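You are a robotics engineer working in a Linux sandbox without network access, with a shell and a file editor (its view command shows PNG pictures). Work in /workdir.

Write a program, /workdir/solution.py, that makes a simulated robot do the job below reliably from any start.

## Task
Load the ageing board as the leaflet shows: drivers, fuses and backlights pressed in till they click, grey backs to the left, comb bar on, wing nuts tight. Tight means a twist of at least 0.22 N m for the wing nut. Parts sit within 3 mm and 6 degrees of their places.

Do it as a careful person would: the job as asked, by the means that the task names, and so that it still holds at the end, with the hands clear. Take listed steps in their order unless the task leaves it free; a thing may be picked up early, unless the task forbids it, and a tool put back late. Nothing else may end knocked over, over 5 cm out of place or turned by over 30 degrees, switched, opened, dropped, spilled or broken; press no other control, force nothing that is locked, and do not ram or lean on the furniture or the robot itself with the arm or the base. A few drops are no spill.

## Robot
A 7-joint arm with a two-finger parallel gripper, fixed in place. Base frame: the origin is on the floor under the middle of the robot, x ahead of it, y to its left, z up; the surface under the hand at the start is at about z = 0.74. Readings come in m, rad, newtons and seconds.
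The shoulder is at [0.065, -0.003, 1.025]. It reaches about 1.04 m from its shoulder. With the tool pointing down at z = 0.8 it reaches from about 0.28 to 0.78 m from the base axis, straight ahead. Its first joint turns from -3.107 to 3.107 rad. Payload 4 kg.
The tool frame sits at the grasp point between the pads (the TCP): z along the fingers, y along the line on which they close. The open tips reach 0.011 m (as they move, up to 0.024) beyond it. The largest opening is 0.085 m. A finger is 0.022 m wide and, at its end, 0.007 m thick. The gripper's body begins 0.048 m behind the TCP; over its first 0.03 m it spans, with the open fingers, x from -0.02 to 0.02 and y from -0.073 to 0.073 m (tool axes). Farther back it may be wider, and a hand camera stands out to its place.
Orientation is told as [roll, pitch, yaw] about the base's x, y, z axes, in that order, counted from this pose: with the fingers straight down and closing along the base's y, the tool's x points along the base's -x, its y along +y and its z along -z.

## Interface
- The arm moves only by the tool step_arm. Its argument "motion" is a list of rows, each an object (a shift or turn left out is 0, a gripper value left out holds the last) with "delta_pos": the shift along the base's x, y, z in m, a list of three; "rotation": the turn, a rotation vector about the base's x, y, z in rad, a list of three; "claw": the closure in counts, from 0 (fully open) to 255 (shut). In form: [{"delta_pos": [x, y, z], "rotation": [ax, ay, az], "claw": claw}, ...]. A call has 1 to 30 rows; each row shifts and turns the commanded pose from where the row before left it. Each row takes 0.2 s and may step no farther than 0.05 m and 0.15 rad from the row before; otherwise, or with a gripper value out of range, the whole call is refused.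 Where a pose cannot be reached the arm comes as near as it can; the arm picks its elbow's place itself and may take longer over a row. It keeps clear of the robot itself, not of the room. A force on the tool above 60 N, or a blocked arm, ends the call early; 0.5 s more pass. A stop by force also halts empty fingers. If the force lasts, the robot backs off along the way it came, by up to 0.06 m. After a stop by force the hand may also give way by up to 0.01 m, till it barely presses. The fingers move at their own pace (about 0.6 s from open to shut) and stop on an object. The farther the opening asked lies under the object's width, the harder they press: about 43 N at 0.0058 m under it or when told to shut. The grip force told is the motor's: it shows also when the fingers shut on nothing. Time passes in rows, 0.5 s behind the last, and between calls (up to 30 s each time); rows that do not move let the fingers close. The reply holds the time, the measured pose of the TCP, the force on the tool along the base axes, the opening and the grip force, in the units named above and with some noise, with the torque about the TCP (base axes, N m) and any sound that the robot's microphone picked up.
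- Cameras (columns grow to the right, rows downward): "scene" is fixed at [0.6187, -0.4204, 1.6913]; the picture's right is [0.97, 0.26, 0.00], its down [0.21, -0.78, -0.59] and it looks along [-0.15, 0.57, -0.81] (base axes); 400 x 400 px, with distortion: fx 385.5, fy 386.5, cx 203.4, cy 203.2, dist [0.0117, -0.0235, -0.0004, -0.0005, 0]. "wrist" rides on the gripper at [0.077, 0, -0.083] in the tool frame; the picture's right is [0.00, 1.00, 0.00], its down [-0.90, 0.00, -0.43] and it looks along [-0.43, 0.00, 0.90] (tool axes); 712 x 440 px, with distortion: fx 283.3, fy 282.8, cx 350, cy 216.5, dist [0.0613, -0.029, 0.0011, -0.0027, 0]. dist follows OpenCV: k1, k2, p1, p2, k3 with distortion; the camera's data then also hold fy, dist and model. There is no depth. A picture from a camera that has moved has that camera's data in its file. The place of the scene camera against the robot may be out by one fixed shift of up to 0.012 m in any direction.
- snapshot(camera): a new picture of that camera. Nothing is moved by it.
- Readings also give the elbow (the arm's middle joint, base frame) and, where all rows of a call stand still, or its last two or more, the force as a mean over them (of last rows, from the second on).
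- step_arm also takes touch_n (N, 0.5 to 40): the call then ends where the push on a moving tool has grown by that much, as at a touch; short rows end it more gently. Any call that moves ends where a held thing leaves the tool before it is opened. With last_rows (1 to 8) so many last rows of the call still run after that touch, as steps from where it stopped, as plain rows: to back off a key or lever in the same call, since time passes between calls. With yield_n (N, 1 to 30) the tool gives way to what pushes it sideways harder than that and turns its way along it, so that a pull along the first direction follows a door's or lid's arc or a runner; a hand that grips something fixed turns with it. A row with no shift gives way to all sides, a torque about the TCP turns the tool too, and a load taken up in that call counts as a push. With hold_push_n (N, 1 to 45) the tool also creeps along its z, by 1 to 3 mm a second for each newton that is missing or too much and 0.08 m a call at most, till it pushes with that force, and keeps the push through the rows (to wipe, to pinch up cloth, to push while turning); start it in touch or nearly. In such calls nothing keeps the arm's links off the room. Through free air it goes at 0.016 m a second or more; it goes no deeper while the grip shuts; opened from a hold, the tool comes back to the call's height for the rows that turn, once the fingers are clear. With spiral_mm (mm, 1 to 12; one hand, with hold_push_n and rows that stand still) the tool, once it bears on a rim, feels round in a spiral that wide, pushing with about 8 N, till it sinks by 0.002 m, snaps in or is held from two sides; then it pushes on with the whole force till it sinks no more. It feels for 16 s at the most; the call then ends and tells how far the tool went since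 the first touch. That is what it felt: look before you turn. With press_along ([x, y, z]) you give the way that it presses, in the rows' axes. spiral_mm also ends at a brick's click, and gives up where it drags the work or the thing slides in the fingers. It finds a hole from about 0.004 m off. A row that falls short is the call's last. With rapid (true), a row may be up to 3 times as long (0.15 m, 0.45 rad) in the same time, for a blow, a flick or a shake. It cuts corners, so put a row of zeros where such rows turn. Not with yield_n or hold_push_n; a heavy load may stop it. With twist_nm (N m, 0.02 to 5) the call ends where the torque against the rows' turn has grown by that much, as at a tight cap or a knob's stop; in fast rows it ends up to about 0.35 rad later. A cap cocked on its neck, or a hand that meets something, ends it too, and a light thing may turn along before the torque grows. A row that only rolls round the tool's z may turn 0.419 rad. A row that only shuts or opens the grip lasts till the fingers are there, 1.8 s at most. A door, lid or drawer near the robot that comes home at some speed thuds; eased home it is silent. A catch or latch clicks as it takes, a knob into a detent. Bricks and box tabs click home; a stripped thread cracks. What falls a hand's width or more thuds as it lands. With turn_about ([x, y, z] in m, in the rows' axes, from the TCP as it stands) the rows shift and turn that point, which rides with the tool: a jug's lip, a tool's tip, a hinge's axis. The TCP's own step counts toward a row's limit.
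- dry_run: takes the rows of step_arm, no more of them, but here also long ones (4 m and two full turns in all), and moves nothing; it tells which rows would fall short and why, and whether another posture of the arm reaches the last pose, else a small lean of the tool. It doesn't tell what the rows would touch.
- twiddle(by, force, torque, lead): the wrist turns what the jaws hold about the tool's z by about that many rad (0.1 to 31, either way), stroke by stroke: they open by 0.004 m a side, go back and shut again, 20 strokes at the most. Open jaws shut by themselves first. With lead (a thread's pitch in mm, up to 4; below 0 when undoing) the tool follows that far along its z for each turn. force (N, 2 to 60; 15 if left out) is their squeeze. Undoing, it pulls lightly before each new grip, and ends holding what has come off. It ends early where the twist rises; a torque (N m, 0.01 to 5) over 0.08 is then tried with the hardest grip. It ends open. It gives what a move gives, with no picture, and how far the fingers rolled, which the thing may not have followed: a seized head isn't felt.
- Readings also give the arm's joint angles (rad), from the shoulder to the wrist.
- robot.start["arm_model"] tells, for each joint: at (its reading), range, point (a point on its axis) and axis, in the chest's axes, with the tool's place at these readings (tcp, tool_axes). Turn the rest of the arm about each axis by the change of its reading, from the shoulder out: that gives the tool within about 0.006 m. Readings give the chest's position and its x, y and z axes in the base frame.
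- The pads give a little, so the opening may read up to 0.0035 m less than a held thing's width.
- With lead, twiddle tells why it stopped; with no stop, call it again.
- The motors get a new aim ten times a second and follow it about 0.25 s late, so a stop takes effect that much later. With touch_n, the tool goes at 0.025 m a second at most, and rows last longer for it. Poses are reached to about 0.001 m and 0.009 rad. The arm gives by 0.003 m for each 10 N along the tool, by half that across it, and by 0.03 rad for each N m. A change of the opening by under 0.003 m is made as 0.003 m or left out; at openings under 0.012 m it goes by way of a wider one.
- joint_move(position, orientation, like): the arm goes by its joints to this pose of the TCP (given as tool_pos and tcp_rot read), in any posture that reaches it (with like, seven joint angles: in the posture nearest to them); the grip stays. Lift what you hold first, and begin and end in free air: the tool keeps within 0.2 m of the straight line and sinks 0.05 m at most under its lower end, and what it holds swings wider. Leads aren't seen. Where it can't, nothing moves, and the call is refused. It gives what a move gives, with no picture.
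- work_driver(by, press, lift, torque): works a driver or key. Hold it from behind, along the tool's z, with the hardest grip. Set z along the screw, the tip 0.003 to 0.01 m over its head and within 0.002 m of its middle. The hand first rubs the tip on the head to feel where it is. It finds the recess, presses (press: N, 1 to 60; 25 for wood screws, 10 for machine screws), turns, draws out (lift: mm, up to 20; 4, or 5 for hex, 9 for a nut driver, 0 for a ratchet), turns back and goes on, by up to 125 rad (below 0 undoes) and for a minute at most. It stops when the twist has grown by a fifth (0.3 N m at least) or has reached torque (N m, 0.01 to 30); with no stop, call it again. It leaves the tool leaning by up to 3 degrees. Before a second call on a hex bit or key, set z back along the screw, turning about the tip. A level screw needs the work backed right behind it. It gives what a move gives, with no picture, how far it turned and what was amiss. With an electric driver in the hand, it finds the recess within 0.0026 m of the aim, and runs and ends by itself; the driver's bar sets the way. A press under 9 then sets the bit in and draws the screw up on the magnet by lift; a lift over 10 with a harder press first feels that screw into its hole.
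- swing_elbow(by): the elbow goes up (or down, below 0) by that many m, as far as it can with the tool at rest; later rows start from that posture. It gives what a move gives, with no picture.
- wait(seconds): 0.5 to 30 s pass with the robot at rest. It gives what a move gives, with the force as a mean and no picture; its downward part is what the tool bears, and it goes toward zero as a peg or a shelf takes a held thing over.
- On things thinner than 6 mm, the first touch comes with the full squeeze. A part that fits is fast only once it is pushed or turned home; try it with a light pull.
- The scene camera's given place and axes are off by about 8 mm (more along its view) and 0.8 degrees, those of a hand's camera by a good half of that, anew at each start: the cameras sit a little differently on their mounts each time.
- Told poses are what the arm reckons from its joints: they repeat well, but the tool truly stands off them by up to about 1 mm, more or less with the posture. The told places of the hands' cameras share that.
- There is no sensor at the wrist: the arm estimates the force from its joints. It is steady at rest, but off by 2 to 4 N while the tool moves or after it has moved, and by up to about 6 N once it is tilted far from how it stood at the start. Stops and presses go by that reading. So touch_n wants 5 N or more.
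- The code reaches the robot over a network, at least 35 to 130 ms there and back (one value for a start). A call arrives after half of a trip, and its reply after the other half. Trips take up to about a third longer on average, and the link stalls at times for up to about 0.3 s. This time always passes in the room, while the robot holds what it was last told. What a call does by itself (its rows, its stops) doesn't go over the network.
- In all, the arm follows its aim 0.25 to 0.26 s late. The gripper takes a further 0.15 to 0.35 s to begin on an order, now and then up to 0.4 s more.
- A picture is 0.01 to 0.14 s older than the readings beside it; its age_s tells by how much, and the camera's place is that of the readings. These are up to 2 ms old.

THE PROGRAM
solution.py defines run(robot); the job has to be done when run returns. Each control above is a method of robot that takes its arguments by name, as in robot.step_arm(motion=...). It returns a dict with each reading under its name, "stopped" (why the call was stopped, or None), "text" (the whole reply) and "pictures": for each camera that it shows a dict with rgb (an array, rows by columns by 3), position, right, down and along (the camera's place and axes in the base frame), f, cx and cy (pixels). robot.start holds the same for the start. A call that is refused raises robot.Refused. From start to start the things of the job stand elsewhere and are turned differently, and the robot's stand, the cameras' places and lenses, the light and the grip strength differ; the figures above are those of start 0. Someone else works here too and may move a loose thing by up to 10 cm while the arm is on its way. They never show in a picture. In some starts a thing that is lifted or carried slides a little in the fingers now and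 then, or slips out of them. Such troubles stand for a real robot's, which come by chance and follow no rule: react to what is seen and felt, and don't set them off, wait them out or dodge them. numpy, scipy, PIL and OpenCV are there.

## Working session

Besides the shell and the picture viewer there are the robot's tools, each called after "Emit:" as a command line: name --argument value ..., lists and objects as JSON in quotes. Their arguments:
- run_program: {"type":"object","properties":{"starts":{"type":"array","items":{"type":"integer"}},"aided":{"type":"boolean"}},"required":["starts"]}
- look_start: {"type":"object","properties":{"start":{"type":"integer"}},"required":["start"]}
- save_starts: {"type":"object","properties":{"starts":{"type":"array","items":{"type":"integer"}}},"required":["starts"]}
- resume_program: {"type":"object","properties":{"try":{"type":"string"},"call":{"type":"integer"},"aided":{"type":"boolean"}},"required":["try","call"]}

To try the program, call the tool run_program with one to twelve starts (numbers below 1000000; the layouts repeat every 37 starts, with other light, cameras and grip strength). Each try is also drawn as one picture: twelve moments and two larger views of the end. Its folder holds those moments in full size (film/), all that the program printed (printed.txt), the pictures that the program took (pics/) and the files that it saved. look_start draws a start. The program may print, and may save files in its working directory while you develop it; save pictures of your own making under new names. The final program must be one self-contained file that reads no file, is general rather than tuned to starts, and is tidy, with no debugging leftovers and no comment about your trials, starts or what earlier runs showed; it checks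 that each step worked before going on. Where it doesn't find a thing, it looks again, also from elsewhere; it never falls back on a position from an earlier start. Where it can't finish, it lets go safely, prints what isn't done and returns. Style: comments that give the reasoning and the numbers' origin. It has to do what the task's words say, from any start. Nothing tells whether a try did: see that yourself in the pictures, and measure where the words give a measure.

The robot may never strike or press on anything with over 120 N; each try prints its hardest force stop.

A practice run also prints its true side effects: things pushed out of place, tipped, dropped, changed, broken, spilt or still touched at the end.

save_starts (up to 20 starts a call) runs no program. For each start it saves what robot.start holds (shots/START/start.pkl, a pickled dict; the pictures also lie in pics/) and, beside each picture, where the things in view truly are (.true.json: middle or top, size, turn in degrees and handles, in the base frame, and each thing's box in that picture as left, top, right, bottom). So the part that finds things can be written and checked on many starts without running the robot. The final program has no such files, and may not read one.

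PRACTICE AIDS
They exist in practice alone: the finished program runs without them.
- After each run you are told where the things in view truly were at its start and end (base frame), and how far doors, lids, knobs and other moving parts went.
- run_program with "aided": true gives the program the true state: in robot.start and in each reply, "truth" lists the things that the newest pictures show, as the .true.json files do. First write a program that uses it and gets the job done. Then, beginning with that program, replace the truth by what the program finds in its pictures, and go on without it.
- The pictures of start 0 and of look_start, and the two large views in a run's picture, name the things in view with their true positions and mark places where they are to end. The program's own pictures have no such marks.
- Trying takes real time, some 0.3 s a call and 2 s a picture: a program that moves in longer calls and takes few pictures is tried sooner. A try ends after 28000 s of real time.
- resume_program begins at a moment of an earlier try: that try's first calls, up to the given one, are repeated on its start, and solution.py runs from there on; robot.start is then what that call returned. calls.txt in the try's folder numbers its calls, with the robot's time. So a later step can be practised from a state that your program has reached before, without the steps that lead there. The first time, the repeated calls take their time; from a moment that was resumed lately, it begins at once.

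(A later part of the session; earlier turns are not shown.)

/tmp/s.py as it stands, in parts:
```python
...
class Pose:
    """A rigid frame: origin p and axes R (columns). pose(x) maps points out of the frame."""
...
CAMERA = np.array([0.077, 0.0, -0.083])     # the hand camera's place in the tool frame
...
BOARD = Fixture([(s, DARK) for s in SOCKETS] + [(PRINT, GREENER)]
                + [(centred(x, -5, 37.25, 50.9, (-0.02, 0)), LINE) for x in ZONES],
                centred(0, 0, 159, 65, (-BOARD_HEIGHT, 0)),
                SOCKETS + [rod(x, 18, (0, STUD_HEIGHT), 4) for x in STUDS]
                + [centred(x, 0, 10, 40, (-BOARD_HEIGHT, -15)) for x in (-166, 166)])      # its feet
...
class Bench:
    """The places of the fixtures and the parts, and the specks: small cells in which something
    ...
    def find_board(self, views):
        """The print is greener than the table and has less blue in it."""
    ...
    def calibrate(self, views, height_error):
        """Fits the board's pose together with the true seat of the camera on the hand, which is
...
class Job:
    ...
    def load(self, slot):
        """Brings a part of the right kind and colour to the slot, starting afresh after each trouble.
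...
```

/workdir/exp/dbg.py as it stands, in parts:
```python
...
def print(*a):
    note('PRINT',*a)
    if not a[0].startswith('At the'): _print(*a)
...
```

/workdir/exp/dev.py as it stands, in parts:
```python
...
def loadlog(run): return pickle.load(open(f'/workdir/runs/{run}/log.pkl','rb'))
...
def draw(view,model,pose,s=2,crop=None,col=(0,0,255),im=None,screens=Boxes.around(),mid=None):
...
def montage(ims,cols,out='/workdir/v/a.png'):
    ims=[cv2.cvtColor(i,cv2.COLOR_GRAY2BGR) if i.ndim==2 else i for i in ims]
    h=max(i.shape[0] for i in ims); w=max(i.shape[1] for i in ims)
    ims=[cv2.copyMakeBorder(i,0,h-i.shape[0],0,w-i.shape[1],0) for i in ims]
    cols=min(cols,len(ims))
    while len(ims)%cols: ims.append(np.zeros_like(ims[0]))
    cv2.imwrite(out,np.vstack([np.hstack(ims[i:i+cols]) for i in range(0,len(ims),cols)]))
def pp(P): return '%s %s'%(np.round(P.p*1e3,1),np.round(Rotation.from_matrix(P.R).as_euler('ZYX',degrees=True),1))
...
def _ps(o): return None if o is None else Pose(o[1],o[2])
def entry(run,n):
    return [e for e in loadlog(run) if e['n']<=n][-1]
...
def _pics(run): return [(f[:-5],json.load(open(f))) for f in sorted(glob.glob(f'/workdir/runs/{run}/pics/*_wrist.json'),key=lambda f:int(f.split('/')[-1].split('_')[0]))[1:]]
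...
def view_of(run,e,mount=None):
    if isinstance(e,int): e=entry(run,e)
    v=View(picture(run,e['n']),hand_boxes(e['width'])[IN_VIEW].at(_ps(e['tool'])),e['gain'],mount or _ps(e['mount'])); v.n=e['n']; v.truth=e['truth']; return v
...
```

```bash
cd /workdir && cat exp/dbg.py; grep -h "CAL\|FEEL" runs/06[05]*/log.txt | head -80
```

```text
# ---- development logging (not part of the final program)
import pickle, time, traceback
np.set_printoptions(suppress=True, precision=2, linewidth=200)
_F=open('log.txt','w'); LOG=[]; _N=[0]; _T0=time.process_time(); JOB=[None]
def note(*a):
    _F.write(' '.join(map(str,a))+'\n'); _F.flush()
def pp(P): return 'None' if P is None else '%s %s'%(np.round(P.p*1e3,1),np.round(Rotation.from_matrix(P.R).as_euler('ZYX',degrees=True),1))
import warnings; warnings.filterwarnings('ignore',message='Gimbal')
def _st(o):
    if isinstance(o,Pose): return ('Pose',o.p,o.R)
    return o
_call=Arm.call
def _dbg(self,name,**a):
    s=_call(self,name,**a); r=self.reply; _N[0]+=1
    if name=='swing_elbow': note('    #%d swing q=%s'%(_N[0],self.joints)); return s
    known=('mean force','time_s','tool_pos','tcp_rot','contact_force','wrist_torque','width','grasp_force','joint angles','elbow','chest','joints allow')
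    extra=[l[:200] for l in r['text'].split('\n') if not l.startswith(known+('stops so far',))]
    extra=[('touch' if 'changed by as much as was asked' in l else l) for l in extra]
    e=(self.pose.p-self.aim.p)*1e3; er=turn_between(self.aim.R,self.pose.R)/DEG
    note('    #%d %s%s t=%.0f p=%s e=%s er=%s F=%s Tz=%s w=%.1f'%(_N[0],len(a['motion']) if 'motion' in a else name,{k:v for k,v in a.items() if k not in('motion','position','orientation','like','press_along')} or '',r['time_s'],np.round(np.array(r['tool_pos'])*1e3,1),e.round(1),er.round(1),self.force,r['wrist_torque'][2],r['width']*1e3),extra or '')
    return s
Arm.call=_dbg
class _Rob:
    def __init__(s,r): s._r=r
    def __getattr__(s,k): return getattr(s._r,k)
    def snapshot(s,**k):
        r=s._r.snapshot(**k); _N[0]+=1; s.truth=r.get('truth'); return r
_shoot=Eyes.shoot
def _sh(self):
    v=_shoot(self); v.n=_N[0]; v.truth=self.arm.robot.truth
    b=self.bench; j=JOB[0]
    LOG.append(dict(n=v.n,gain=self.gain,mount=_st(self.mount),tool=_st(self.arm.pose),width=self.arm.width,truth=v.truth,q=self.arm.reply['joint angles'],
        fix=[_st(x) for x in (b.board,b.plate,b.rack,b.leaflet)],table=b.table,rim=b.rim and b.rim.points[b.rim.vertices],zones=b.zone_colours,specks=(b.specks.astype('f4'),b.speck_colours.astype('i1')),
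        parts=[(p.kind.name,p.colour,_st(p.pose),p.fitted) for p in b.parts],held=(j.part.kind.name,_st(j.held)) if j.part else None))
    note('    #%d picture'%v.n)
    return v
Eyes.shoot=_sh
WORD={'driver':'driver','fuse':'fuse','backlight':'backlight','spacer tube':'tube','comb bar':'comb','wing nut':'nut'}
def vs(view,kind,pose):
    ts=[t for t in (view.truth or []) if WORD[kind.name] in t['name']]
    if not ts or pose is None: return ''
    t=min(ts,key=lambda t:np.linalg.norm(np.array(t['centre'])-pose(kind.middle)))
    return 'TRUTH %s d=%s tilt %s/%.0f yaw %s'%(t['name'][IN_VIEW],((np.array(t['centre'])-pose(kind.middle))*1e3).round(1),t['tilt'],pose.tilt/DEG,t['yaw'])
def _wrap(cls,name,after=None,before=None):
    f=getattr(cls,name)
    def g(*a,**k):
        if before: note(before(*a,**k))
        t=time.process_time()
        try: r=f(*a,**k)
        except Trouble as e:
            note('  !! %s.%s: %r'%(cls.__name__,name,e)); raise
        if after: note(after(r,*a,**k),'(%.1fs)'%(time.process_time()-t))
        return r
    setattr(cls,name,g)
_wrap(Bench,'calibrate',lambda r,s,v,h:'CAL mount %s board %s'%(pp(r),pp(s.board)))
_wrap(Eyes,'survey',lambda r,s:'SURVEY %s specks %d cards %s'%([pp(s.bench.board.inv()@x) for x in (s.bench.plate,s.bench.rack,s.bench.leaflet)],len(s.bench.specks),[p.colour[0]+('' if p.pose.y@s.bench.board.x<0 else '!') for p in s.bench.parts if p.kind is CARD]))
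_wrap(Eyes,'match',lambda r,s,v,im,p,g,h=():'  match #%d %s %s g=%d n=%d score %.2f %s %s'%(v[0].n,p.colour,p.kind.name,len(g),len(h),r[0],pp(r[1]),vs(v[-1],p.kind,r[1])))
_wrap(Eyes,'examine',before=lambda s,p,pt,*a,**k:'  examine for %s %s at %s'%(p.colour,p.kind.name,(pt*1e3).round()))
_wrap(Eyes,'refit',lambda r,s,v,p,*a,**k:'  refit #%d %s share %.2f moved %s rot %s %s'%(v.n,p.kind.name,r[1],((r[0](p.kind.middle)-p.middle)*1e3).round(1),(turn_between(p.pose.R,r[0].R)/DEG).round(1),vs(v,p.kind,r[0])))
_wrap(Eyes,'board_near',lambda r,s,v,slot,l:'  board_near #%d d=%s'%(v.n,(((r@slot.pose).p-(s.bench.board@slot.pose).p)*1e3).round(1)))
_wrap(Eyes,'in_hand',lambda r,s,v,k,h,f,pr=False:'  in_hand #%d foot d(tool)=%s rot %s share %s %s'%(v.n,((r.p-h.p)*1e3).round(1),(turn_between(h.R,r.R)/DEG).round(1),'%.2f/%.2f'%(_SH[0],max(_SH)) if _SH else '',vs(v,k,s.arm.pose@r)),before=lambda *a:_SH.clear() or '    #in')
_SH=[]; _fp=fit_pose
def fit_pose(*a,**k):
    r=_fp(*a,**k); _SH.append(r[1]); return r
def _plan(r,s,ch):
    if r is None: return '  plan NONE %s'%pp(s.part.pose)
    g,end=r; ish=np.allclose(end.p,s.home.p); a=s.part.pose@g.hand; b=end@g.hand
    return '  plan %s w=%.0f/%.0f d=%.1f yaw %.0f lean %.0f roll %.0f -> %s yaw %.0f lean %.0f at %s tilt %.0f'%(s.kind.name,g.width*1e3,g.opening*1e3,g.depth*1e3,wrap(stance(a)[0]-bearing(a.p))/DEG,stance(a)[1]/DEG,np.arcsin(a.y[2])/DEG,'HOME' if ish else 'stage',wrap(stance(b)[0]-bearing(b.p))/DEG,stance(b)[1]/DEG,(end.p*1e3).round(),end.tilt/DEG)
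_wrap(Planner,'plan',_plan)
_wrap(Job,'load',before=lambda s,slot:'== %s'%slot.name)
_wrap(Job,'pick'); _wrap(Job,'insert'); _wrap(Job,'secure'); _wrap(Mover,'go')
_wrap(Job,'line_up',lambda r,s,*a:'  line_up tool home %s'%(r.p*1e3).round(1))
for _m in ('plug','slide_on','start_thread'): _wrap(Job,_m,lambda r,s,tool,slot:'  seat %s %s d=%s'%(slot.name,r,((s.arm.pose.p-tool.p)*1e3).round(1)))
_init=Job.__init__
def _ji(self,robot):
    _init(self,_Rob(robot)); JOB[0]=self
Job.__init__=_ji
_run=run
def run(robot):
    try: _run(robot)
    except Exception:
        note(traceback.format_exc()); print(traceback.format_exc()[-200:])
    note('END cpu %.0f'%(time.process_time()-_T0))
    pickle.dump(LOG,open('log.pkl','wb'))
_wrap(Eyes,'feel_board',lambda r,s:'FEEL %s %.1f'%(r,s.bench.board.p[2]*1e3))
_wrap(Job,'recover',lambda r,s,p:'  recovered likely %s'%pp(p.likely))
_wrap(Job,'set_down')
_wrap(Job,'tighten',lambda r,s:'  tighten %s'%r)
_wrap(Job,'push_home',lambda r,s,p:'  push_home %s'%s.clicked())
_wrap(Job,'load',lambda r,s,slot:'  loaded' if r else 'FAILED %s'%slot.name)
_wrap(Planner,'shove',lambda r,s,*a:('  try-drag ' if a else '  drag ')+str(r.tool and (pp(r.tool),(r.shift*1e3).round(),round(r.worth,2))))
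_wrap(Job,'shove')
_wrap(Bench,'enter',lambda r,s,p,pose,v:'  ENTER %s %s %s'%(p.colour,p.kind.name,pp(pose)))
_wrap(Arm,'push',lambda r,s,f:'  push %d F=%s %s'%(f,s.force,'CLICK' if 'snap' in s.sounds else ''))
_print=print
def print(*a):
    note('PRINT',*a)
    if not a[0].startswith('At the'): _print(*a)
_wrap(Mover,'touch',lambda r,s,*a:'  touch %.1f'%(r*1e3))
_wrap(Mover,'unwind',before=lambda s:'  UNWIND %s'%s.arm.joints)
_wrap(Job,'sink',lambda r,s,tool,*a:'  sink %s d=%s'%(r,((s.arm.pose.p-tool.p)*1e3).round(1)))
def _tb(name):
    f=getattr(Job,name)
    def g(s):
        try: return f(s)
        except Trouble: raise
        except Exception: note('CRASH',traceback.format_exc()); raise
    setattr(Job,name,g)
for _m in ('work','put_back','withdraw'): _tb(_m)
_wrap(Planner,'aside',lambda r,s:_plan(r,s,0).replace('plan','aside'))
_wrap(Job,'put_aside',lambda r,s,t:'  put_aside %s %s'%(r,pp(t.pose)),before=lambda s,t:'  blocker %s %s'%(t.kind.name,pp(t.pose)))
_wrap(Job,'lay_down',lambda r,s,*a:'  laid down')
_wrap(Job,'refuge',lambda r,s:'  refuge %s'%('origin' if r is s.origin else pp(r)))
CAL mount [-2.3 -0.7 -6.7] [0.3 0.2 0.1] board [381.4 451.9 761.3] [-45.   -0.   -0.2] (1.0s)
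FEEL True 760.9 (0.1s)
CAL mount [-2.4 -0.7 -6.5] [0.3 0.2 0.1] board [381.4 451.9 760.9] [-45.   -0.1  -0.2] (0.8s)
CAL mount [-6.2 -2.5  1.6] [-0.1  0.1  0.5] board [557.7 205.5 761.2] [-45.    0.   -0.1] (1.0s)
FEEL True 760.9 (0.1s)
CAL mount [-6.2 -2.6  2. ] [-0.1  0.1  0.5] board [557.7 205.6 760.9] [-44.9   0.   -0.1] (0.9s)
CAL mount [ 0.7 -2.3 -8.8] [-0.1  0.1 -0.3] board [490.2 -99.9 761.5] [-90.  -0.  -0.] (0.6s)
FEEL True 761.3 (0.1s)
CAL mount [ 0.7 -2.3 -8.5] [-0.1  0.1 -0.3] board [490.2 -99.9 761.3] [-90.  -0.  -0.] (0.9s)
CAL mount [ 1.8  1.1 -1.8] [0.1 0.3 0.1] board [523.4 311.1 761.4] [-45.    0.   -0.1] (0.9s)
FEEL True 761.3 (0.1s)
CAL mount [ 1.8  1.1 -1.7] [0.1 0.3 0.1] board [523.4 311.1 761.3] [-45.   -0.   -0.1] (1.0s)
CAL mount [-1.5 -3.3 -7.8] [-0.2  0.2  0.3] board [558.8 275.5 761.3] [-45.    0.   -0.2] (0.7s)
FEEL True 761.4 (0.0s)
CAL mount [-1.5 -3.2 -7.9] [-0.2  0.2  0.3] board [558.8 275.5 761.4] [-45.    0.   -0.2] (0.5s)
CAL mount [-1.1 -4.4 -9.9] [-0.   0.2 -0.1] board [488.3 346.5 761.9] [-45.   -0.1  -0.1] (0.8s)
FEEL True 761.8 (0.1s)
CAL mount [-1.1 -4.5 -9.8] [-0.   0.2 -0.1] board [488.3 346.6 761.8] [-45.   -0.1  -0.1] (0.9s)
CAL mount [ 1.9 -1.6 -4.6] [-0.1  0.  -0.3] board [523.6 382.1 761.6] [-45.  -0.  -0.] (0.6s)
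FEEL True 761.6 (0.0s)
CAL mount [ 1.9 -1.6 -4.6] [-0.1  0.  -0.3] board [523.6 382.1 761.6] [-45.   -0.1   0. ] (0.9s)
CAL mount [3.5 5.  3.9] [ 1.1 -0.1 -0. ] board [487.8 275.7 761. ] [-45.    0.1  -0.1] (0.6s)
FEEL True 760.0 (0.0s)
CAL mount [3.5 5.  4.8] [ 1.1 -0.1 -0. ] board [487.9 275.6 760. ] [-45.    0.2  -0. ] (0.9s)
CAL mount [5.2 0.8 2.2] [ 0.2  0.3 -0.7] board [490.1 -49.9 761.5] [-90.   -0.1   0. ] (0.9s)
FEEL True 761.2 (0.1s)
CAL mount [5.2 0.8 2.4] [ 0.1  0.3 -0.7] board [490.1 -49.9 761.2] [-90.   -0.1  -0. ] (0.9s)
CAL mount [ 1.  -1.2  8.1] [ 0.1 -0.2  0.1] board [523.2 381.4 761.6] [-45.    0.   -0.1] (0.8s)
FEEL True 761.2 (0.1s)
CAL mount [ 1.  -1.3  8.4] [ 0.1 -0.2  0.1] board [523.2 381.4 761.3] [-45.    0.   -0.1] (1.0s)
CAL mount [ 1.  -0.8 -6.9] [ 0.8 -0.2 -0.3] board [523.4 239.7 761.8] [-45.1  -0.   -0.1] (0.8s)
FEEL True 761.4 (0.1s)
CAL mount [ 1.  -0.8 -6.5] [ 0.8 -0.2 -0.2] board [523.5 239.7 761.4] [-45.1   0.   -0.1] (0.9s)
CAL mount [ 1.5 -3.8 -7. ] [0.5 0.3 0.2] board [452.3 310.5 761.6] [-45.1   0.1  -0.2] (0.8s)
FEEL True 760.8 (0.1s)
CAL mount [ 1.6 -3.9 -6.4] [0.4 0.3 0.2] board [452.2 310.5 760.8] [-45.1   0.1  -0.2] (0.7s)
CAL mount [-1.8  2.4 -2.5] [-0.6  0.3  0.4] board [490.1 -50.  760.8] [-90.1   0.   -0.1] (0.7s)
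FEEL True 760.9 (0.1s)
CAL mount [-1.8  2.5 -2.6] [-0.6  0.3  0.4] board [490.2 -50.  760.9] [-90.1   0.   -0.1] (0.8s)
CAL mount [ 2.   2.3 -8.4] [-1.   0.2  0.3] board [523.2 239.7 762.7] [-45.1  -0.   -0.1] (0.9s)
FEEL True 761.4 (0.1s)
CAL mount [ 1.9  2.2 -7.4] [-1.   0.2  0.4] board [523.4 239.6 761.5] [-45.1  -0.1  -0.2] (0.8s)
CAL mount [0.  5.  0.8] [0.  0.3 0.2] board [452.5 311.4 761.7] [-45.    0.1  -0. ] (0.7s)
FEEL True 761.3 (0.1s)
CAL mount [0.  4.9 1. ] [0.  0.3 0.2] board [452.4 311.4 761.3] [-45.   0.  -0.] (0.8s)
CAL mount [ 4.1 -0.6 -1.9] [ 0.5  0.5 -0.2] board [488.6 276.1 761.7] [-45.   -0.1   0. ] (0.8s)
FEEL True 761.9 (0.1s)
CAL mount [ 4.2 -0.5 -2. ] [ 0.5  0.5 -0.1] board [488.6 276.1 761.9] [-45.   -0.2   0. ] (0.8s)
CAL mount [-2.3 -0.3  8.1] [-0.1  0.4 -0.2] board [489.5 -99.1 761.4] [-90.    0.1  -0. ] (0.7s)
FEEL True 760.9 (0.1s)
CAL mount [-2.3 -0.4  8.5] [-0.1  0.4 -0.2] board [489.5 -99.1 760.9] [-90.    0.1  -0.1] (0.9s)
CAL mount [ 1.1  7.  -1.5] [-0.1  0.2 -0.3] board [559.1 207.8 770.2] [-44.8   0.2  -0.2] (0.8s)
FEEL False 770.2 (0.1s)
CAL mount [ 2.1 -1.1  1.2] [ 0.3 -0.3  0. ] board [488.3 346.6 761.6] [-45.    0.   -0.1] (0.9s)
FEEL True 761.3 (0.1s)
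CAL mount [ 2.1 -1.1  1.4] [ 0.3 -0.3  0. ] board [488.2 346.6 761.3] [-45.   -0.   -0.1] (0.9s)
CAL mount [ 4.2  5.5 -2.9] [0.1 0.  0.1] board [558.8 205.  761.5] [-45.   0.  -0.] (0.9s)
FEEL True 761.3 (0.1s)
CAL mount [ 4.2  5.5 -2.8] [0.1 0.  0.1] board [558.8 205.  761.3] [-45.   0.  -0.] (0.8s)
CAL mount [-3.5  4.2 -3.8] [ 0.1 -0.3  0.6] board [487.5 275.9 761.5] [-45.    0.1  -0.1] (0.8s)
FEEL True 761.2 (0.1s)
CAL mount [-3.5  4.2 -3.6] [ 0.1 -0.3  0.6] board [487.5 275.9 761.2] [-45.    0.   -0.1] (0.8s)
CAL mount [-3.7 -7.9 -6.4] [0.  0.1 0.2] board [452.5 311.2 761.6] [-45.    0.   -0.1] (0.8s)
FEEL True 761.3 (0.1s)
CAL mount [-3.7 -8.  -6.2] [0.  0.1 0.2] board [452.5 311.2 761.4] [-45.   -0.   -0.1] (0.9s)
```

```bash
cd /workdir && cat exp/dev.py; sed -n 1,75p runs/065_start303/log.txt | cut -c1-220; cat src/20_fit.py | sed -n 100,190p
```

```text
import pickle,glob,sys,time
for f in sorted(glob.glob('/workdir/src/*.py')): exec(compile(open(f).read(),f,'exec'))
np.set_printoptions(suppress=True,linewidth=170,precision=3)
@functools.lru_cache(None)
def loadlog(run): return pickle.load(open(f'/workdir/runs/{run}/log.pkl','rb'))
def rpose(r): return Pose(r['tool_pos'],Rotation.from_euler('xyz',r['tcp_rot']).as_matrix()@TOOL_DOWN)
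def mkview(l,gain=1,mount=Pose()): return View(l[1],hand_boxes(l[2]['width'])[IN_VIEW].at(rpose(l[2])),gain,mount)
def draw(view,model,pose,s=2,crop=None,col=(0,0,255),im=None,screens=Boxes.around(),mid=None):
    if im is None: im=cv2.resize(np.clip(view.rgb[:,:,::-1],0,255).astype('u1'),None,fx=s,fy=s,interpolation=cv2.INTER_CUBIC)
    pts,*_=model.outline(view,pose,screens,1.0)
    for p in view.pixels(pose(pts)):
        q=np.rint((p+0.5)*s-0.5).astype(int)
        if 0<=q[0]<im.shape[1] and 0<=q[1]<im.shape[0]: im[q[1],q[0]]=col
    if crop:
        c=(view.pixels(pose(model.start.mean(0) if mid is None else mid))*s).astype(int); im=cv2.copyMakeBorder(im,crop,crop,crop,crop,0)
        c=np.clip(c,0,[im.shape[1]-2*crop,im.shape[0]-2*crop]); im=im[c[1]:c[1]+2*crop,c[0]:c[0]+2*crop]
    return im
def montage(ims,cols,out='/workdir/v/a.png'):
    ims=[cv2.cvtColor(i,cv2.COLOR_GRAY2BGR) if i.ndim==2 else i for i in ims]
    h=max(i.shape[0] for i in ims); w=max(i.shape[1] for i in ims)
    ims=[cv2.copyMakeBorder(i,0,h-i.shape[0],0,w-i.shape[1],0) for i in ims]
    cols=min(cols,len(ims))
    while len(ims)%cols: ims.append(np.zeros_like(ims[0]))
    cv2.imwrite(out,np.vstack([np.hstack(ims[i:i+cols]) for i in range(0,len(ims),cols)]))
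def pp(P): return '%s %s'%(np.round(P.p*1e3,1),np.round(Rotation.from_matrix(P.R).as_euler('ZYX',degrees=True),1))
import warnings; warnings.filterwarnings('ignore',message='Gimbal')
import json
from PIL import Image
KINDS={k.name:k for k in (DRIVER,FUSE,CARD,TUBE,BAR,NUT)}
def _ps(o): return None if o is None else Pose(o[1],o[2])
def entry(run,n):
    return [e for e in loadlog(run) if e['n']<=n][-1]
@functools.lru_cache(None)
def _pics(run): return [(f[:-5],json.load(open(f))) for f in sorted(glob.glob(f'/workdir/runs/{run}/pics/*_wrist.json'),key=lambda f:int(f.split('/')[-1].split('_')[0]))[1:]]
def picture(run,n):
    L=loadlog(run); k=[e['n'] for e in L].index(n); P=_pics(run)
    f,d=P[k] if len(P)==len(L) else min(P,key=lambda p:np.linalg.norm(p[1]['position']-_ps(L[k]['tool'])(CAMERA)))
    assert np.linalg.norm(d['position']-_ps(L[k]['tool'])(CAMERA))<0.003
    return dict(d,rgb=np.array(Image.open(f+'.png').convert('RGB')))
def view_of(run,e,mount=None):
    if isinstance(e,int): e=entry(run,e)
    v=View(picture(run,e['n']),hand_boxes(e['width'])[IN_VIEW].at(_ps(e['tool'])),e['gain'],mount or _ps(e['mount'])); v.n=e['n']; v.truth=e['truth']; return v
class FakeRobot:
    class Refused(Exception): pass
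    def __init__(s,k=0): s.start=pickle.load(open(f'/workdir/shots/{k}/start.pkl','rb'))
def _rim(r):
    if r is None or hasattr(r,'equations'): return r
    if r.shape[1]==2: return ConvexHull(r)
    P=np.array([np.linalg.solve([a[:2],c[:2]],[-a[2],-c[2]]) for a,c in itertools.combinations(r,2) if abs(np.linalg.det([a[:2],c[:2]]))>1e-9])
    return ConvexHull(P[(P@r[:,:2].T+r[:,2]).max(1)<1e-7])
def state(run,n):
    e=entry(run,n); j=Job(FakeRobot()); b=j.bench
    b.board,b.plate,b.rack,b.leaflet=map(_ps,e['fix']); b.table=e['table']; b.rim=_rim(e['rim']); b.zone_colours=e['zones']
    b.specks,b.speck_colours=e['specks'][0].astype(float),e['specks'][1].astype(int)
    for name,col,pose,fit_ in e['parts']:
        p=Part(KINDS[name],col,_ps(pose)); p.fitted=fit_; b.parts.append(p)
    t=_ps(e['tool']); j.arm.aim=t; j.arm.reply=dict(j.arm.reply,tool_pos=t.p,tcp_rot=Rotation.from_matrix(t.R@TOOL_DOWN).as_euler('xyz'),width=e['width'])
    j.eyes.mount=_ps(e['mount'])
    if e['held']: j.held=_ps(e['held'][1])
    return j
def bgr(v,s=1): return cv2.resize(np.clip(v.rgb[:,:,::-1],0,255).astype('u1'),None,fx=s,fy=s,interpolation=cv2.INTER_AREA if s<1 else cv2.INTER_CUBIC)
exec(open('/workdir/exp/cases.py').read())
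    #1 6 t=2 p=[ 519.8 -157.4 1140. ] e=[-0.2  0.3 -0. ] er=[ 0.  -0.1  0. ] F=[ 0.32  0.61 -0.43] Tz=-0.06 w=85.2 
    #2 joint_move t=10 p=[ 463.1   84.3 1190.4] e=[-56.9 241.9  50.4] er=[  21.9    1.8 -168.6] F=[ 0.3 -0.3 -0.6] Tz=0.06 w=85.2 
    #3 picture
    #4 10 t=14 p=[ 344.   219.4 1123.1] e=[-0.3  0.2 -0.3] er=[ 0.1 -0.1  0.3] F=[ 1.31 -0.36 -0.49] Tz=0.03 w=85.2 
    #5 9 t=16 p=[ 221.   277.1 1065.4] e=[ 0.2 -0.3 -0.5] er=[ 0.2 -0.  -0.1] F=[ 0.42 -0.7  -0.82] Tz=0.01 w=85.2 
    #6 picture
    #7 11 t=19 p=[ 186.   491.7 1065.7] e=[ 0.3  0.2 -0.7] er=[-0.   0.2  0.3] F=[-1.17  0.29 -0.46] Tz=0.04 w=85.2 
    #8 swing q=[ 1.15  0.3  -0.26  1.48  0.13  1.11 -0.21]
    #9 picture
    #10 12 t=24 p=[ 405.  404. 1065.] e=[ 0.2  0.2 -0.5] er=[ 0. -0. -0.] F=[-0.07 -0.37 -0.92] Tz=0.05 w=85.2 
    #11 picture
    #12 11 t=27 p=[ 565.2  250.9 1064. ] e=[ 0.  -0.1 -0.7] er=[0.  0.2 0.3] F=[ 0.01 -0.42 -0.16] Tz=0.0 w=85.2 
    #13 picture
    #14 11 t=30 p=[ 405.3  107.2 1064.9] e=[-0.1 -0.2 -0.1] er=[ 0.2 -0.3  0.1] F=[ 0.39 -0.94 -0.48] Tz=0.13 w=85.2 
    #15 picture
    #16 11 t=33 p=[ 558.6  -24.6 1064.4] e=[ 0.2 -0.4  0.1] er=[0.1 0.1 0. ] F=[ 0.7  -0.05 -0.68] Tz=0.01 w=85.2 
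    #17 picture
    #18 12 t=36 p=[ 728.8  128.6 1064.3] e=[-0.4  0.4  0.3] er=[-0.   0.2 -0.4] F=[-0.07  0.61 -0.96] Tz=-0.04 w=85.2 
    #19 picture
    #20 9 t=38 p=[ 812.4    0.6 1056.2] e=[-0.   0.   0.5] er=[-0.1  0.2  0.1] F=[ 2.4  -0.35 -0.71] Tz=0.03 w=85.2 
    #21 picture
    #22 10 t=41 p=[ 701.8 -151.6 1063.7] e=[0.2 0.5 0. ] er=[ 0.   0.1 -0.2] F=[-0.29  0.81 -0.36] Tz=-0.04 w=85.2 
    #23 picture
    #24 12 t=46 p=[719.3  76.8 994.6] e=[-0.2 -0.1 -0. ] er=[ 0.  -0.1 -0.1] F=[ 0.85  1.37 -0.78] Tz=-0.07 w=85.2 
    #25 swing q=[ 0.36  0.64  0.24  1.23  0.14  0.92 -0.69]
    #26 11 t=50 p=[631.8 229.2 933. ] e=[-0.3 -0.6 -0.2] er=[-0.1 -0.1 -0. ] F=[ 1.34  1.43 -0.29] Tz=-0.22 w=85.2 
    #27 swing q=[ 0.85  0.7   0.33  1.43  0.49  0.86 -1.51]
    #28 11 t=54 p=[466.9 313.1 871.7] e=[-0.  -0.3 -0.1] er=[ 0.2 -0.  -0.1] F=[ 2.47  2.24 -0.95] Tz=-0.42 w=85.2 
    #29 picture
    #30 11 t=57 p=[564.7 216.2 916.3] e=[ 0.2  0.3 -0.3] er=[-0.  -0.  -0.2] F=[-0.47 -0.78 -0.01] Tz=-0.02 w=85.2 
    #31 picture
    #32 10 t=60 p=[549.  126.4 897.9] e=[ 0.1  0.3 -0.7] er=[-0.   0.1  0. ] F=[ 0.03  0.   -0.53] Tz=0.14 w=85.2 
    #33 10 t=62 p=[513.  158.5 879.8] e=[ 0.2  0.6 -0.8] er=[ 0.1 -0.1  0.1] F=[ 0.26  0.48 -0.47] Tz=-0.02 w=85.2 
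    #34 swing q=[-0.06  0.47 -0.37  1.97 -0.03  0.42  0.56]
    #35 picture
    #36 10 t=67 p=[492.1 184.8 898.3] e=[ 0.4 -0.4 -0.2] er=[ 0.1  0.1 -0.2] F=[-1.49  0.49 -1.11] Tz=-0.05 w=85.2 
    #37 swing q=[ 0.13  0.54 -0.33  1.68  0.1   0.92  1.1 ]
    #38 10 t=71 p=[570.8 210.  916.1] e=[ 0.   0.4 -0.5] er=[-0.1  0.   0.1] F=[ 1.05  0.99 -0.82] Tz=0.01 w=85.2 
    #39 picture
    #40 9 t=73 p=[629.8 149.9 876.6] e=[-0.3 -0.4 -0.6] er=[ 0.1  0.1 -0.1] F=[-0.88 -0.32 -0.93] Tz=0.02 w=85.2 
    #41 swing q=[-0.01  1.06 -0.28  0.79 -0.11  1.57  2.21]
    #42 picture
CAL mount [ 1.1  7.  -1.5] [-0.1  0.2 -0.3] board [559.1 207.8 770.2] [-44.8   0.2  -0.2] (0.8s)
    #43 10 t=78 p=[639.5 204.8 843.4] e=[ 0.3 -0.1 -0.4] er=[0.2 0.1 0.2] F=[ 0.12 -0.17 -0.45] Tz=0.05 w=0.0 
    #44 10 t=81 p=[548.8 197.4 819.6] e=[ 0.3  0.2 -0.9] er=[ 0.  -0.2  0. ] F=[ 0.18  0.58 -0.4 ] Tz=0.1 w=0.0 
    #45 4 t=82 p=[548.  197.3 809.5] e=[-0.5  0.1 -1. ] er=[ 0.  -0.2  0. ] F=[ 0.5   0.48 -1.35] Tz=0.23 w=0.0 
    #46 6{'touch_n': 7} t=84 p=[548.9 197.6 788. ] e=[ 0.5  0.4 -0.5] er=[ 0.  -0.2  0. ] F=[0.2 0.2 0.4] Tz=0.15 w=0.0 
  touch -6.5 (0.0s)
    #47 6 t=86 p=[548.5 197.8 823.5] e=[0.1 0.6 0. ] er=[ 0.  -0.2  0. ] F=[ 0.14 -0.01 -0.25] Tz=-0.04 w=0.0 
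FEEL False 770.2 (0.1s)
SURVEY ['[305.1 -13.4 -16.1] [ 0.1 -0.2  0.1]', '[-320.3  -19.9  -17.4] [-0.4 -0.2  0.1]', '[-74.2 137.3 -21.9] [ 2.5 -0.2  0.1]'] specks 780 cards ['w', 'o', 'g', 'o', 'w', 'o', 'g', 'g', 'w'] (6.5s)
  examine for blue comb bar at [422. 126. 756.]
    #48 12 t=92 p=[328.3 207.4 899.6] e=[-0.1  0.1 -0.3] er=[ 0.1  0.2 -0. ] F=[ 0.64 -0.06 -0.55] Tz=0.18 w=85.2 
    #49 swing q=[ 1.11  0.24  0.51  2.16 -0.14  0.69 -0.21]
    #50 picture
    #51 swing q=[ 1.11  0.24  0.51  2.16 -0.14  0.69 -0.21]
    #52 9 t=96 p=[465.  139.1 899.8] e=[ 0.5  0.3 -0.1] er=[ 0.1  0.2 -0. ] F=[ 0.45 -0.44 -0.45] Tz=0.06 w=85.2 
    #53 swing q=[ 0.45  0.4   0.15  1.89 -0.09  0.78  0.05]
    #54 picture
    #55 9 t=100 p=[388.6   6.8 899.8] e=[ 0.3 -0.1 -0.1] er=[ 0.1  0.2 -0. ] F=[-0.67  2.06 -0.68] Tz=-0.05 w=85.2 
    #56 picture
  match #50 blue comb bar g=6 n=508 score 0.83 [425.8 127.2 748.7] [139.9  -0.    0. ]  (0.6s)
  ENTER blue comb bar [425.8 127.2 748.7] [139.9  -0.    0. ] (0.0s)
  examine for orange driver at [556. -22. 756.]
    #57 8 t=104 p=[491.7  56.6 836. ] e=[-0.3  0.1 -0.3] er=[0.  0.1 0. ] F=[1.3  0.14 0.01] Tz=0.04 w=85.2 
    #58 picture
    #59 7 t=106 p=[569.1 -22.5 836.6] e=[-0.4  0.3  0.3] er=[0.  0.1 0. ] F=[ 0.79  0.05 -0.65] Tz=0.04 w=85.2 
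    #60 picture
    #61 7 t=108 p=[486.3 -95.5 836.3] e=[ 0.4  0.2 -0. ] er=[-0. -0.  0.] F=[ 0.21 -0.71 -1.25] Tz=0.08 w=85.2 
    #62 picture
  match #58 orange driver g=54 n=45 score 0.85 [566.   -6.2 755.4] [162.2  -0.  -90. ]  (1.9s)
  ENTER orange driver [566.   -6.2 755.4] [162.2  -0.  -90. ] (0.0s)
  examine for green driver at [ 685. -155.  756.]
    #63 8 t=113 p=[623.5 -61.9 825.8] e=[0.1 0.2 0.2] er=[-0.1  0.   0. ] F=[ 1.33  0.61 -0.59] Tz=-0.04 w=85.2 
    #64 picture
    """Which points are hidden from the eye by convex solids, each given by its planes."""
    if not solids:
        return np.zeros(len(points), bool)
    planes, starts = np.vstack(solids), np.cumsum([0] + [len(s) for s in solids[:-1]])
    rate = (points - eye) @ planes[:, :3].T + 1e-12
    cut = -(planes[:, :3] @ eye + planes[:, 3]) / rate
    enters = np.maximum.reduceat(np.where(rate < 0, cut, -np.inf), starts, axis=1)
    leaves = np.minimum.reduceat(np.where(rate > 0, cut, np.inf), starts, axis=1)
    return ((enters < leaves) & (enters > 0) & (enters < 1)).any(1)


def find_edges(view, model, pose, screens, reach, spacing):
    """Looks up to `reach` px across the model's outline for the edge that belongs there.

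    Returns the outline points where one was found, with their normals and the edges' pixels,
    and the numbers of outline points that are in view and that are hidden.
    """
    points, run, weights, count = model.outline(view, pose, screens, spacing)
    px = view.pixels(pose(points))
    along = view.pixels(pose(points + 1e-3 * run)) - px
    along /= np.linalg.norm(along, axis=1, keepdims=True) + 1e-12
    normal = np.column_stack([-along[:, 1], along[:, 0]])
    ok = view.sees(px + (reach + 2) * normal) & view.sees(px - (reach + 2) * normal) if len(px) else []
    points, weights, px, along, normal = (a[ok] for a in (points, weights, px, along, normal))
    if not len(px):
        return (points, normal, px), (0, count)
    steps = np.arange(-reach - 2, reach + 2.01, 0.5)
    across = px[:, None] + steps[None, :, None] * normal[:, None]
    colour = np.mean([view.sample(across + s * along[:, None], view.rgb) for s in (-1, 0, 1)], axis=0)
    drop = (colour[:, 2:-6] + colour[:, 3:-5] - colour[:, 5:-3] - colour[:, 6:-2]) / 3
    ridge = colour[:, 4:-4] - (colour[:, 1:-7] + colour[:, 7:-1]) / 2
    score = np.einsum("nsc,nc->ns", np.where((weights == LINE).all(1)[:, None, None], ridge, drop), weights)
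    score = np.where(weights.any(1)[:, None], score, np.linalg.norm(drop, axis=2) / np.sqrt(2))
    steps = steps[4:-4]
    peak = np.zeros_like(score)
    peak[:, 1:-1] = score[:, 1:-1] * ((score[:, 1:-1] >= score[:, :-2]) & (score[:, 1:-1] > score[:, 2:]))
    # Of several edges the nearer one wins, unless the other is much the stronger.
    best = np.clip(np.argmax(np.sqrt(np.maximum(peak, 0)) * (1 - 0.5 * (steps / reach) ** 2), axis=1),
                   1, len(steps) - 2)
    n = np.arange(len(px))
    before, top, after = score[n, best - 1], score[n, best], score[n, best + 1]
    offset = steps[best] + 0.25 * np.clip((before - after) / np.minimum(before - 2 * top + after, -1e-6), -1, 1)
    ok = peak[n, best] > 4      # grey levels per px; the grain stays under 3
    return (points[ok], normal[ok], (px + offset[:, None] * normal)[ok]), (len(px), count - len(px))


def fit(views, model, place, sigma, reaches, screens=Boxes.around(), spacing=3.0, tolerance=1.0, wary=False):
    """Fits the numbers x of place(x, k), the model's pose for view k, to the pictures' edges.

    sigma is how far each number is expected to lie from 0; `screens` may hide the model.
    Returns x and the share of the visible outline that ends within `tolerance` px of an edge.
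    If `wary`, hidden outline counts too, as half found, so that a pose gains nothing by hiding.
    """
    sigma = np.asarray(sigma, float)
    x, share = np.zeros(len(sigma)), 0.0
    for reach in reaches:
        found = [find_edges(v, model, place(x, k), screens, reach, spacing) for k, v in enumerate(views)]

        def misses(x):
            return np.concatenate([((views[k].pixels(place(x, k)(points)) - edge) * normal).sum(1)
                                   for k, ((points, normal, edge), _) in enumerate(found)])

        miss = misses(x)
        if len(miss) < 8:
            return x, 0.0
        slope = np.column_stack([(misses(x + d) - miss) / 0.01 for d in np.diag(sigma * 0.01)])
        step = np.zeros(len(x))
        for scale in np.geomspace(reach / 2, max(reach / 8, 0.4), 6):
            # Cauchy weights drop edges that belong to something else. Neighbouring points
            # share their errors, so each counts as if good to 1 px only.
            weight = 1 / (1 + ((miss + slope @ step) / scale) ** 2)
            step = -np.linalg.solve(slope.T @ (slope * weight[:, None]) + np.eye(len(x)),
                                    slope.T @ (miss * weight) + x / sigma)
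        x = x + step * sigma
        shown, hidden = np.sum([counts for _, counts in found], axis=0) * [1, wary]
        share = ((np.abs(miss + slope @ step) < tolerance).sum() + hidden / 2) / (shown + hidden)
    return x, share


def fit_pose(views, model, guess, shift, swing, reaches, pivot=np.zeros(3), axes=np.eye(3), **options):
    """Fits a model's pose. It is expected within `shift` (mm) of the guess along the given axes,
    and within `swing` (degrees) about them, turning on the model's point `pivot`."""
    about = guess(pivot)

    def place(x, _=None):
        return guess.turned(axes @ x[3:], about).shifted(axes @ x[:3])

    x, share = fit(views, model, place, np.concatenate([mm(*shift), np.multiply(swing, DEG)]), reaches, **options)
    return place(x), share
```

```bash
cd /workdir && for f in runs/*/log.txt; do grep -m1 "^CAL" $f | sed -e 's/.*board \[//' -e 's/\].*//' | awk -v f=$f '{print $3, f}'; done | sort -n | awk '{a[NR]=$0} END{print NR; for(i=1;i<=5;i++)print a[i]; for(i=NR-8;i<=NR;i++)print a[i]}'; grep -l "FEEL False" runs/*/log.txt
```

```text
168
758.9 runs/013_start2/log.txt
759.6 runs/018_start2/log.txt
759.7 runs/022_start2/log.txt
759.7 runs/023_start2/log.txt
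759.8 runs/017_start2/log.txt
762.1 runs/058_start27/log.txt
762.3 runs/040_start201/log.txt
762.3 runs/040_start203/log.txt
762.6 runs/024_start8/log.txt
762.7 runs/023_start8/log.txt
762.7 runs/061_start138/log.txt
762.7 runs/065_start299/log.txt
762.8 runs/040_start204/log.txt
770.2 runs/065_start303/log.txt
runs/065_start303/log.txt
```

```bash
cd /workdir && cat > exp/t90.py <<'E'
exec(open('/workdir/exp/dev.py').read())
run=sys.argv[1]
L=loadlog(run)
first=[i for i,l in enumerate(open(f'/workdir/runs/{run}/log.txt')) if l.startswith('CAL')][0]
ns=[int(l.split()[0][1:]) for l in open(f'/workdir/runs/{run}/log.txt').readlines()[:first] if l.strip().endswith('picture')]
views=[view_of(run,n,Pose()) for n in ns]
b=Bench()
print(b.find_board(views[:1]),pp(b.board))
print('logged',pp(_ps(entry(run,ns[-1])['fix'][0])))
_f=fit
def fit(*a,**k):
    r=_f(*a,**k); print('   share %.2f'%r[1]); return r
for k in range(3):
    m=b.calibrate(views,5); print(pp(m),pp(b.board))
montage([draw(views[k],BOARD.model,b.board,s=1) for k in (0,4,10,11,12,14)],2)
E
python exp/t90.py 065_start303; python exp/t90.py 065_start299 | head -20;  python exp/t90.py 065_start303 >/dev/null
```

```text
True [522.3 241.3 752.2] [-46.1   0.1  -0.1]
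logged [522.3 241.3 752.2] [-46.1   0.1  -0.1]
   share 0.84
[ 2.   2.3 -8.4] [-1.   0.2  0.3] [523.2 239.7 762.7] [-45.1  -0.   -0.1]
   share 0.84
[ 2.   2.3 -8.4] [-1.   0.2  0.4] [523.2 239.8 762.7] [-45.1  -0.1  -0.1]
   share 0.84
[ 2.   2.3 -8.4] [-1.   0.2  0.4] [523.2 239.8 762.7] [-45.1  -0.1  -0.2]Traceback (most recent call last):
  File "/workdir/exp/t90.py", line 6, in <module>
    views=[view_of(run,n,Pose()) for n in ns]
           ~~~~~~~^^^^^^^^^^^^^^
  File "<string>", line 42, in view_of
  File "<string>", line 38, in picture
AssertionError
Traceback (most recent call last):
  File "/workdir/exp/t90.py", line 15, in <module>
    montage([draw(views[k],BOARD.model,b.board,s=1) for k in (0,4,10,11,12,14)],2)
                  ~~~~~^^^
IndexError: list index out of range
Traceback (most recent call last):
  File "/workdir/exp/t90.py", line 6, in <module>
    views=[view_of(run,n,Pose()) for n in ns]
           ~~~~~~~^^^^^^^^^^^^^^
  File "<string>", line 42, in view_of
  File "<string>", line 38, in picture
AssertionError
```

```bash
cd /workdir && ls runs/065_start303/pics | head -20; ls runs/065_start303/pics | wc -l; python -c "
import pickle; L=pickle.load(open('runs/065_start303/log.pkl','rb')); print(len(L)); print([e['n'] for e in L[:20]]); print(L[1]['fix'][0])"; cat runs/065_start303/printed.txt | head
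```

```text
000_scene.json
000_scene.png
000_wrist.json
000_wrist.png
004_wrist.json
004_wrist.png
008_wrist.json
008_wrist.png
011_wrist.json
011_wrist.png
014_wrist.json
014_wrist.png
016_wrist.json
016_wrist.png
019_wrist.json
019_wrist.png
021_wrist.json
021_wrist.png
024_wrist.json
024_wrist.png
796
396
[3, 6, 9, 11, 13, 15, 17, 19, 21, 23, 29, 31, 35, 39, 42, 50, 54, 56, 58, 60]
('Pose', array([0.56762231, 0.21274826, 0.76493119]), array([[ 0.70717213,  0.70703505,  0.00300315],
       [-0.70703484,  0.7071775 , -0.00131412],
       [-0.00305288, -0.00119402,  0.99999463]]))
Stopped: the white driver could not be fitted.
Not done: white driver, green driver, orange driver, fuse of the white zone, fuse of the green zone, fuse of the orange zone, white backlight 1, white backlight 2, white backlight 3, green backlight 1, green backlight 2, green backlight 3, orange backlight 1, orange backlight 2, orange backlight 3, left spacer tube, right spacer tube, comb bar, left wing nut, right wing nut
```

```bash
cd /workdir && python - <<'E'
import json,glob,pickle,numpy as np
exec(open('/workdir/exp/dev.py').read())
run='065_start303'
P=_pics(run); L=loadlog(run)
for k in range(16):
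    print(P[k][0][-9:],np.round(P[k][1]['position'],3),_ps(L[k]['tool'])(CAMERA),P[k][1].get('age_s'))
E
```

```text
004_wrist [0.519 0.095 1.289] [0.515 0.094 1.29 ] 0.035
008_wrist [0.257 0.321 1.164] [0.254 0.318 1.166] 0.029
011_wrist [0.206 0.545 1.165] [0.205 0.541 1.166] 0.037
014_wrist [0.445 0.444 1.164] [0.442 0.441 1.165] 0.02
016_wrist [0.618 0.274 1.162] [0.614 0.273 1.164] 0.044
019_wrist [0.46  0.122 1.164] [0.456 0.12  1.165] 0.024
021_wrist [ 0.616 -0.027  1.163] [ 0.612 -0.027  1.164] 0.014
024_wrist [0.785 0.138 1.163] [0.781 0.137 1.164] 0.013
026_wrist [0.852 0.001 1.163] [0.847 0.001 1.164] 0.018
029_wrist [ 0.757 -0.164  1.162] [ 0.754 -0.163  1.164] 0.032
037_wrist [0.467 0.313 0.986] [0.464 0.316 0.985] 0.02
039_wrist [0.631 0.15  0.982] [0.628 0.152 0.985] 0.043
044_wrist [0.547 0.192 0.983] [0.544 0.189 0.984] 0.041
049_wrist [0.504 0.276 0.982] [0.507 0.274 0.984] 0.022
053_wrist [0.603 0.178 0.984] [0.606 0.175 0.985] 0.035
064_wrist [0.399 0.228 0.987] [0.395 0.227 0.989] 0.02
```

```bash
cd /workdir && sed -i 's/(CAMERA))<0.003/(CAMERA))<0.009/' exp/dev.py && sed -i 's/for k in (0,4,10,11,12,14)/for k in (0,4,-4,-3,-2,-1)/' exp/t90.py && python exp/t90.py 065_start303
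```

```text
True [567.6 212.7 764.9] [-45.    0.2  -0.1]
logged [567.6 212.7 764.9] [-45.    0.2  -0.1]
   share 0.61
[ 1.1  7.  -1.5] [-0.1  0.2 -0.3] [559.1 207.8 770.2] [-44.8   0.2  -0.2]
   share 0.82
[ 3. 10.  8.] [0.1 0.2 0.1] [558.8 205.  761.6] [-44.9   0.   -0.2]
   share 0.83
[ 3. 10.  8.] [0.1 0.2 0.1] [558.8 205.  761.6] [-44.9   0.   -0.2]
```

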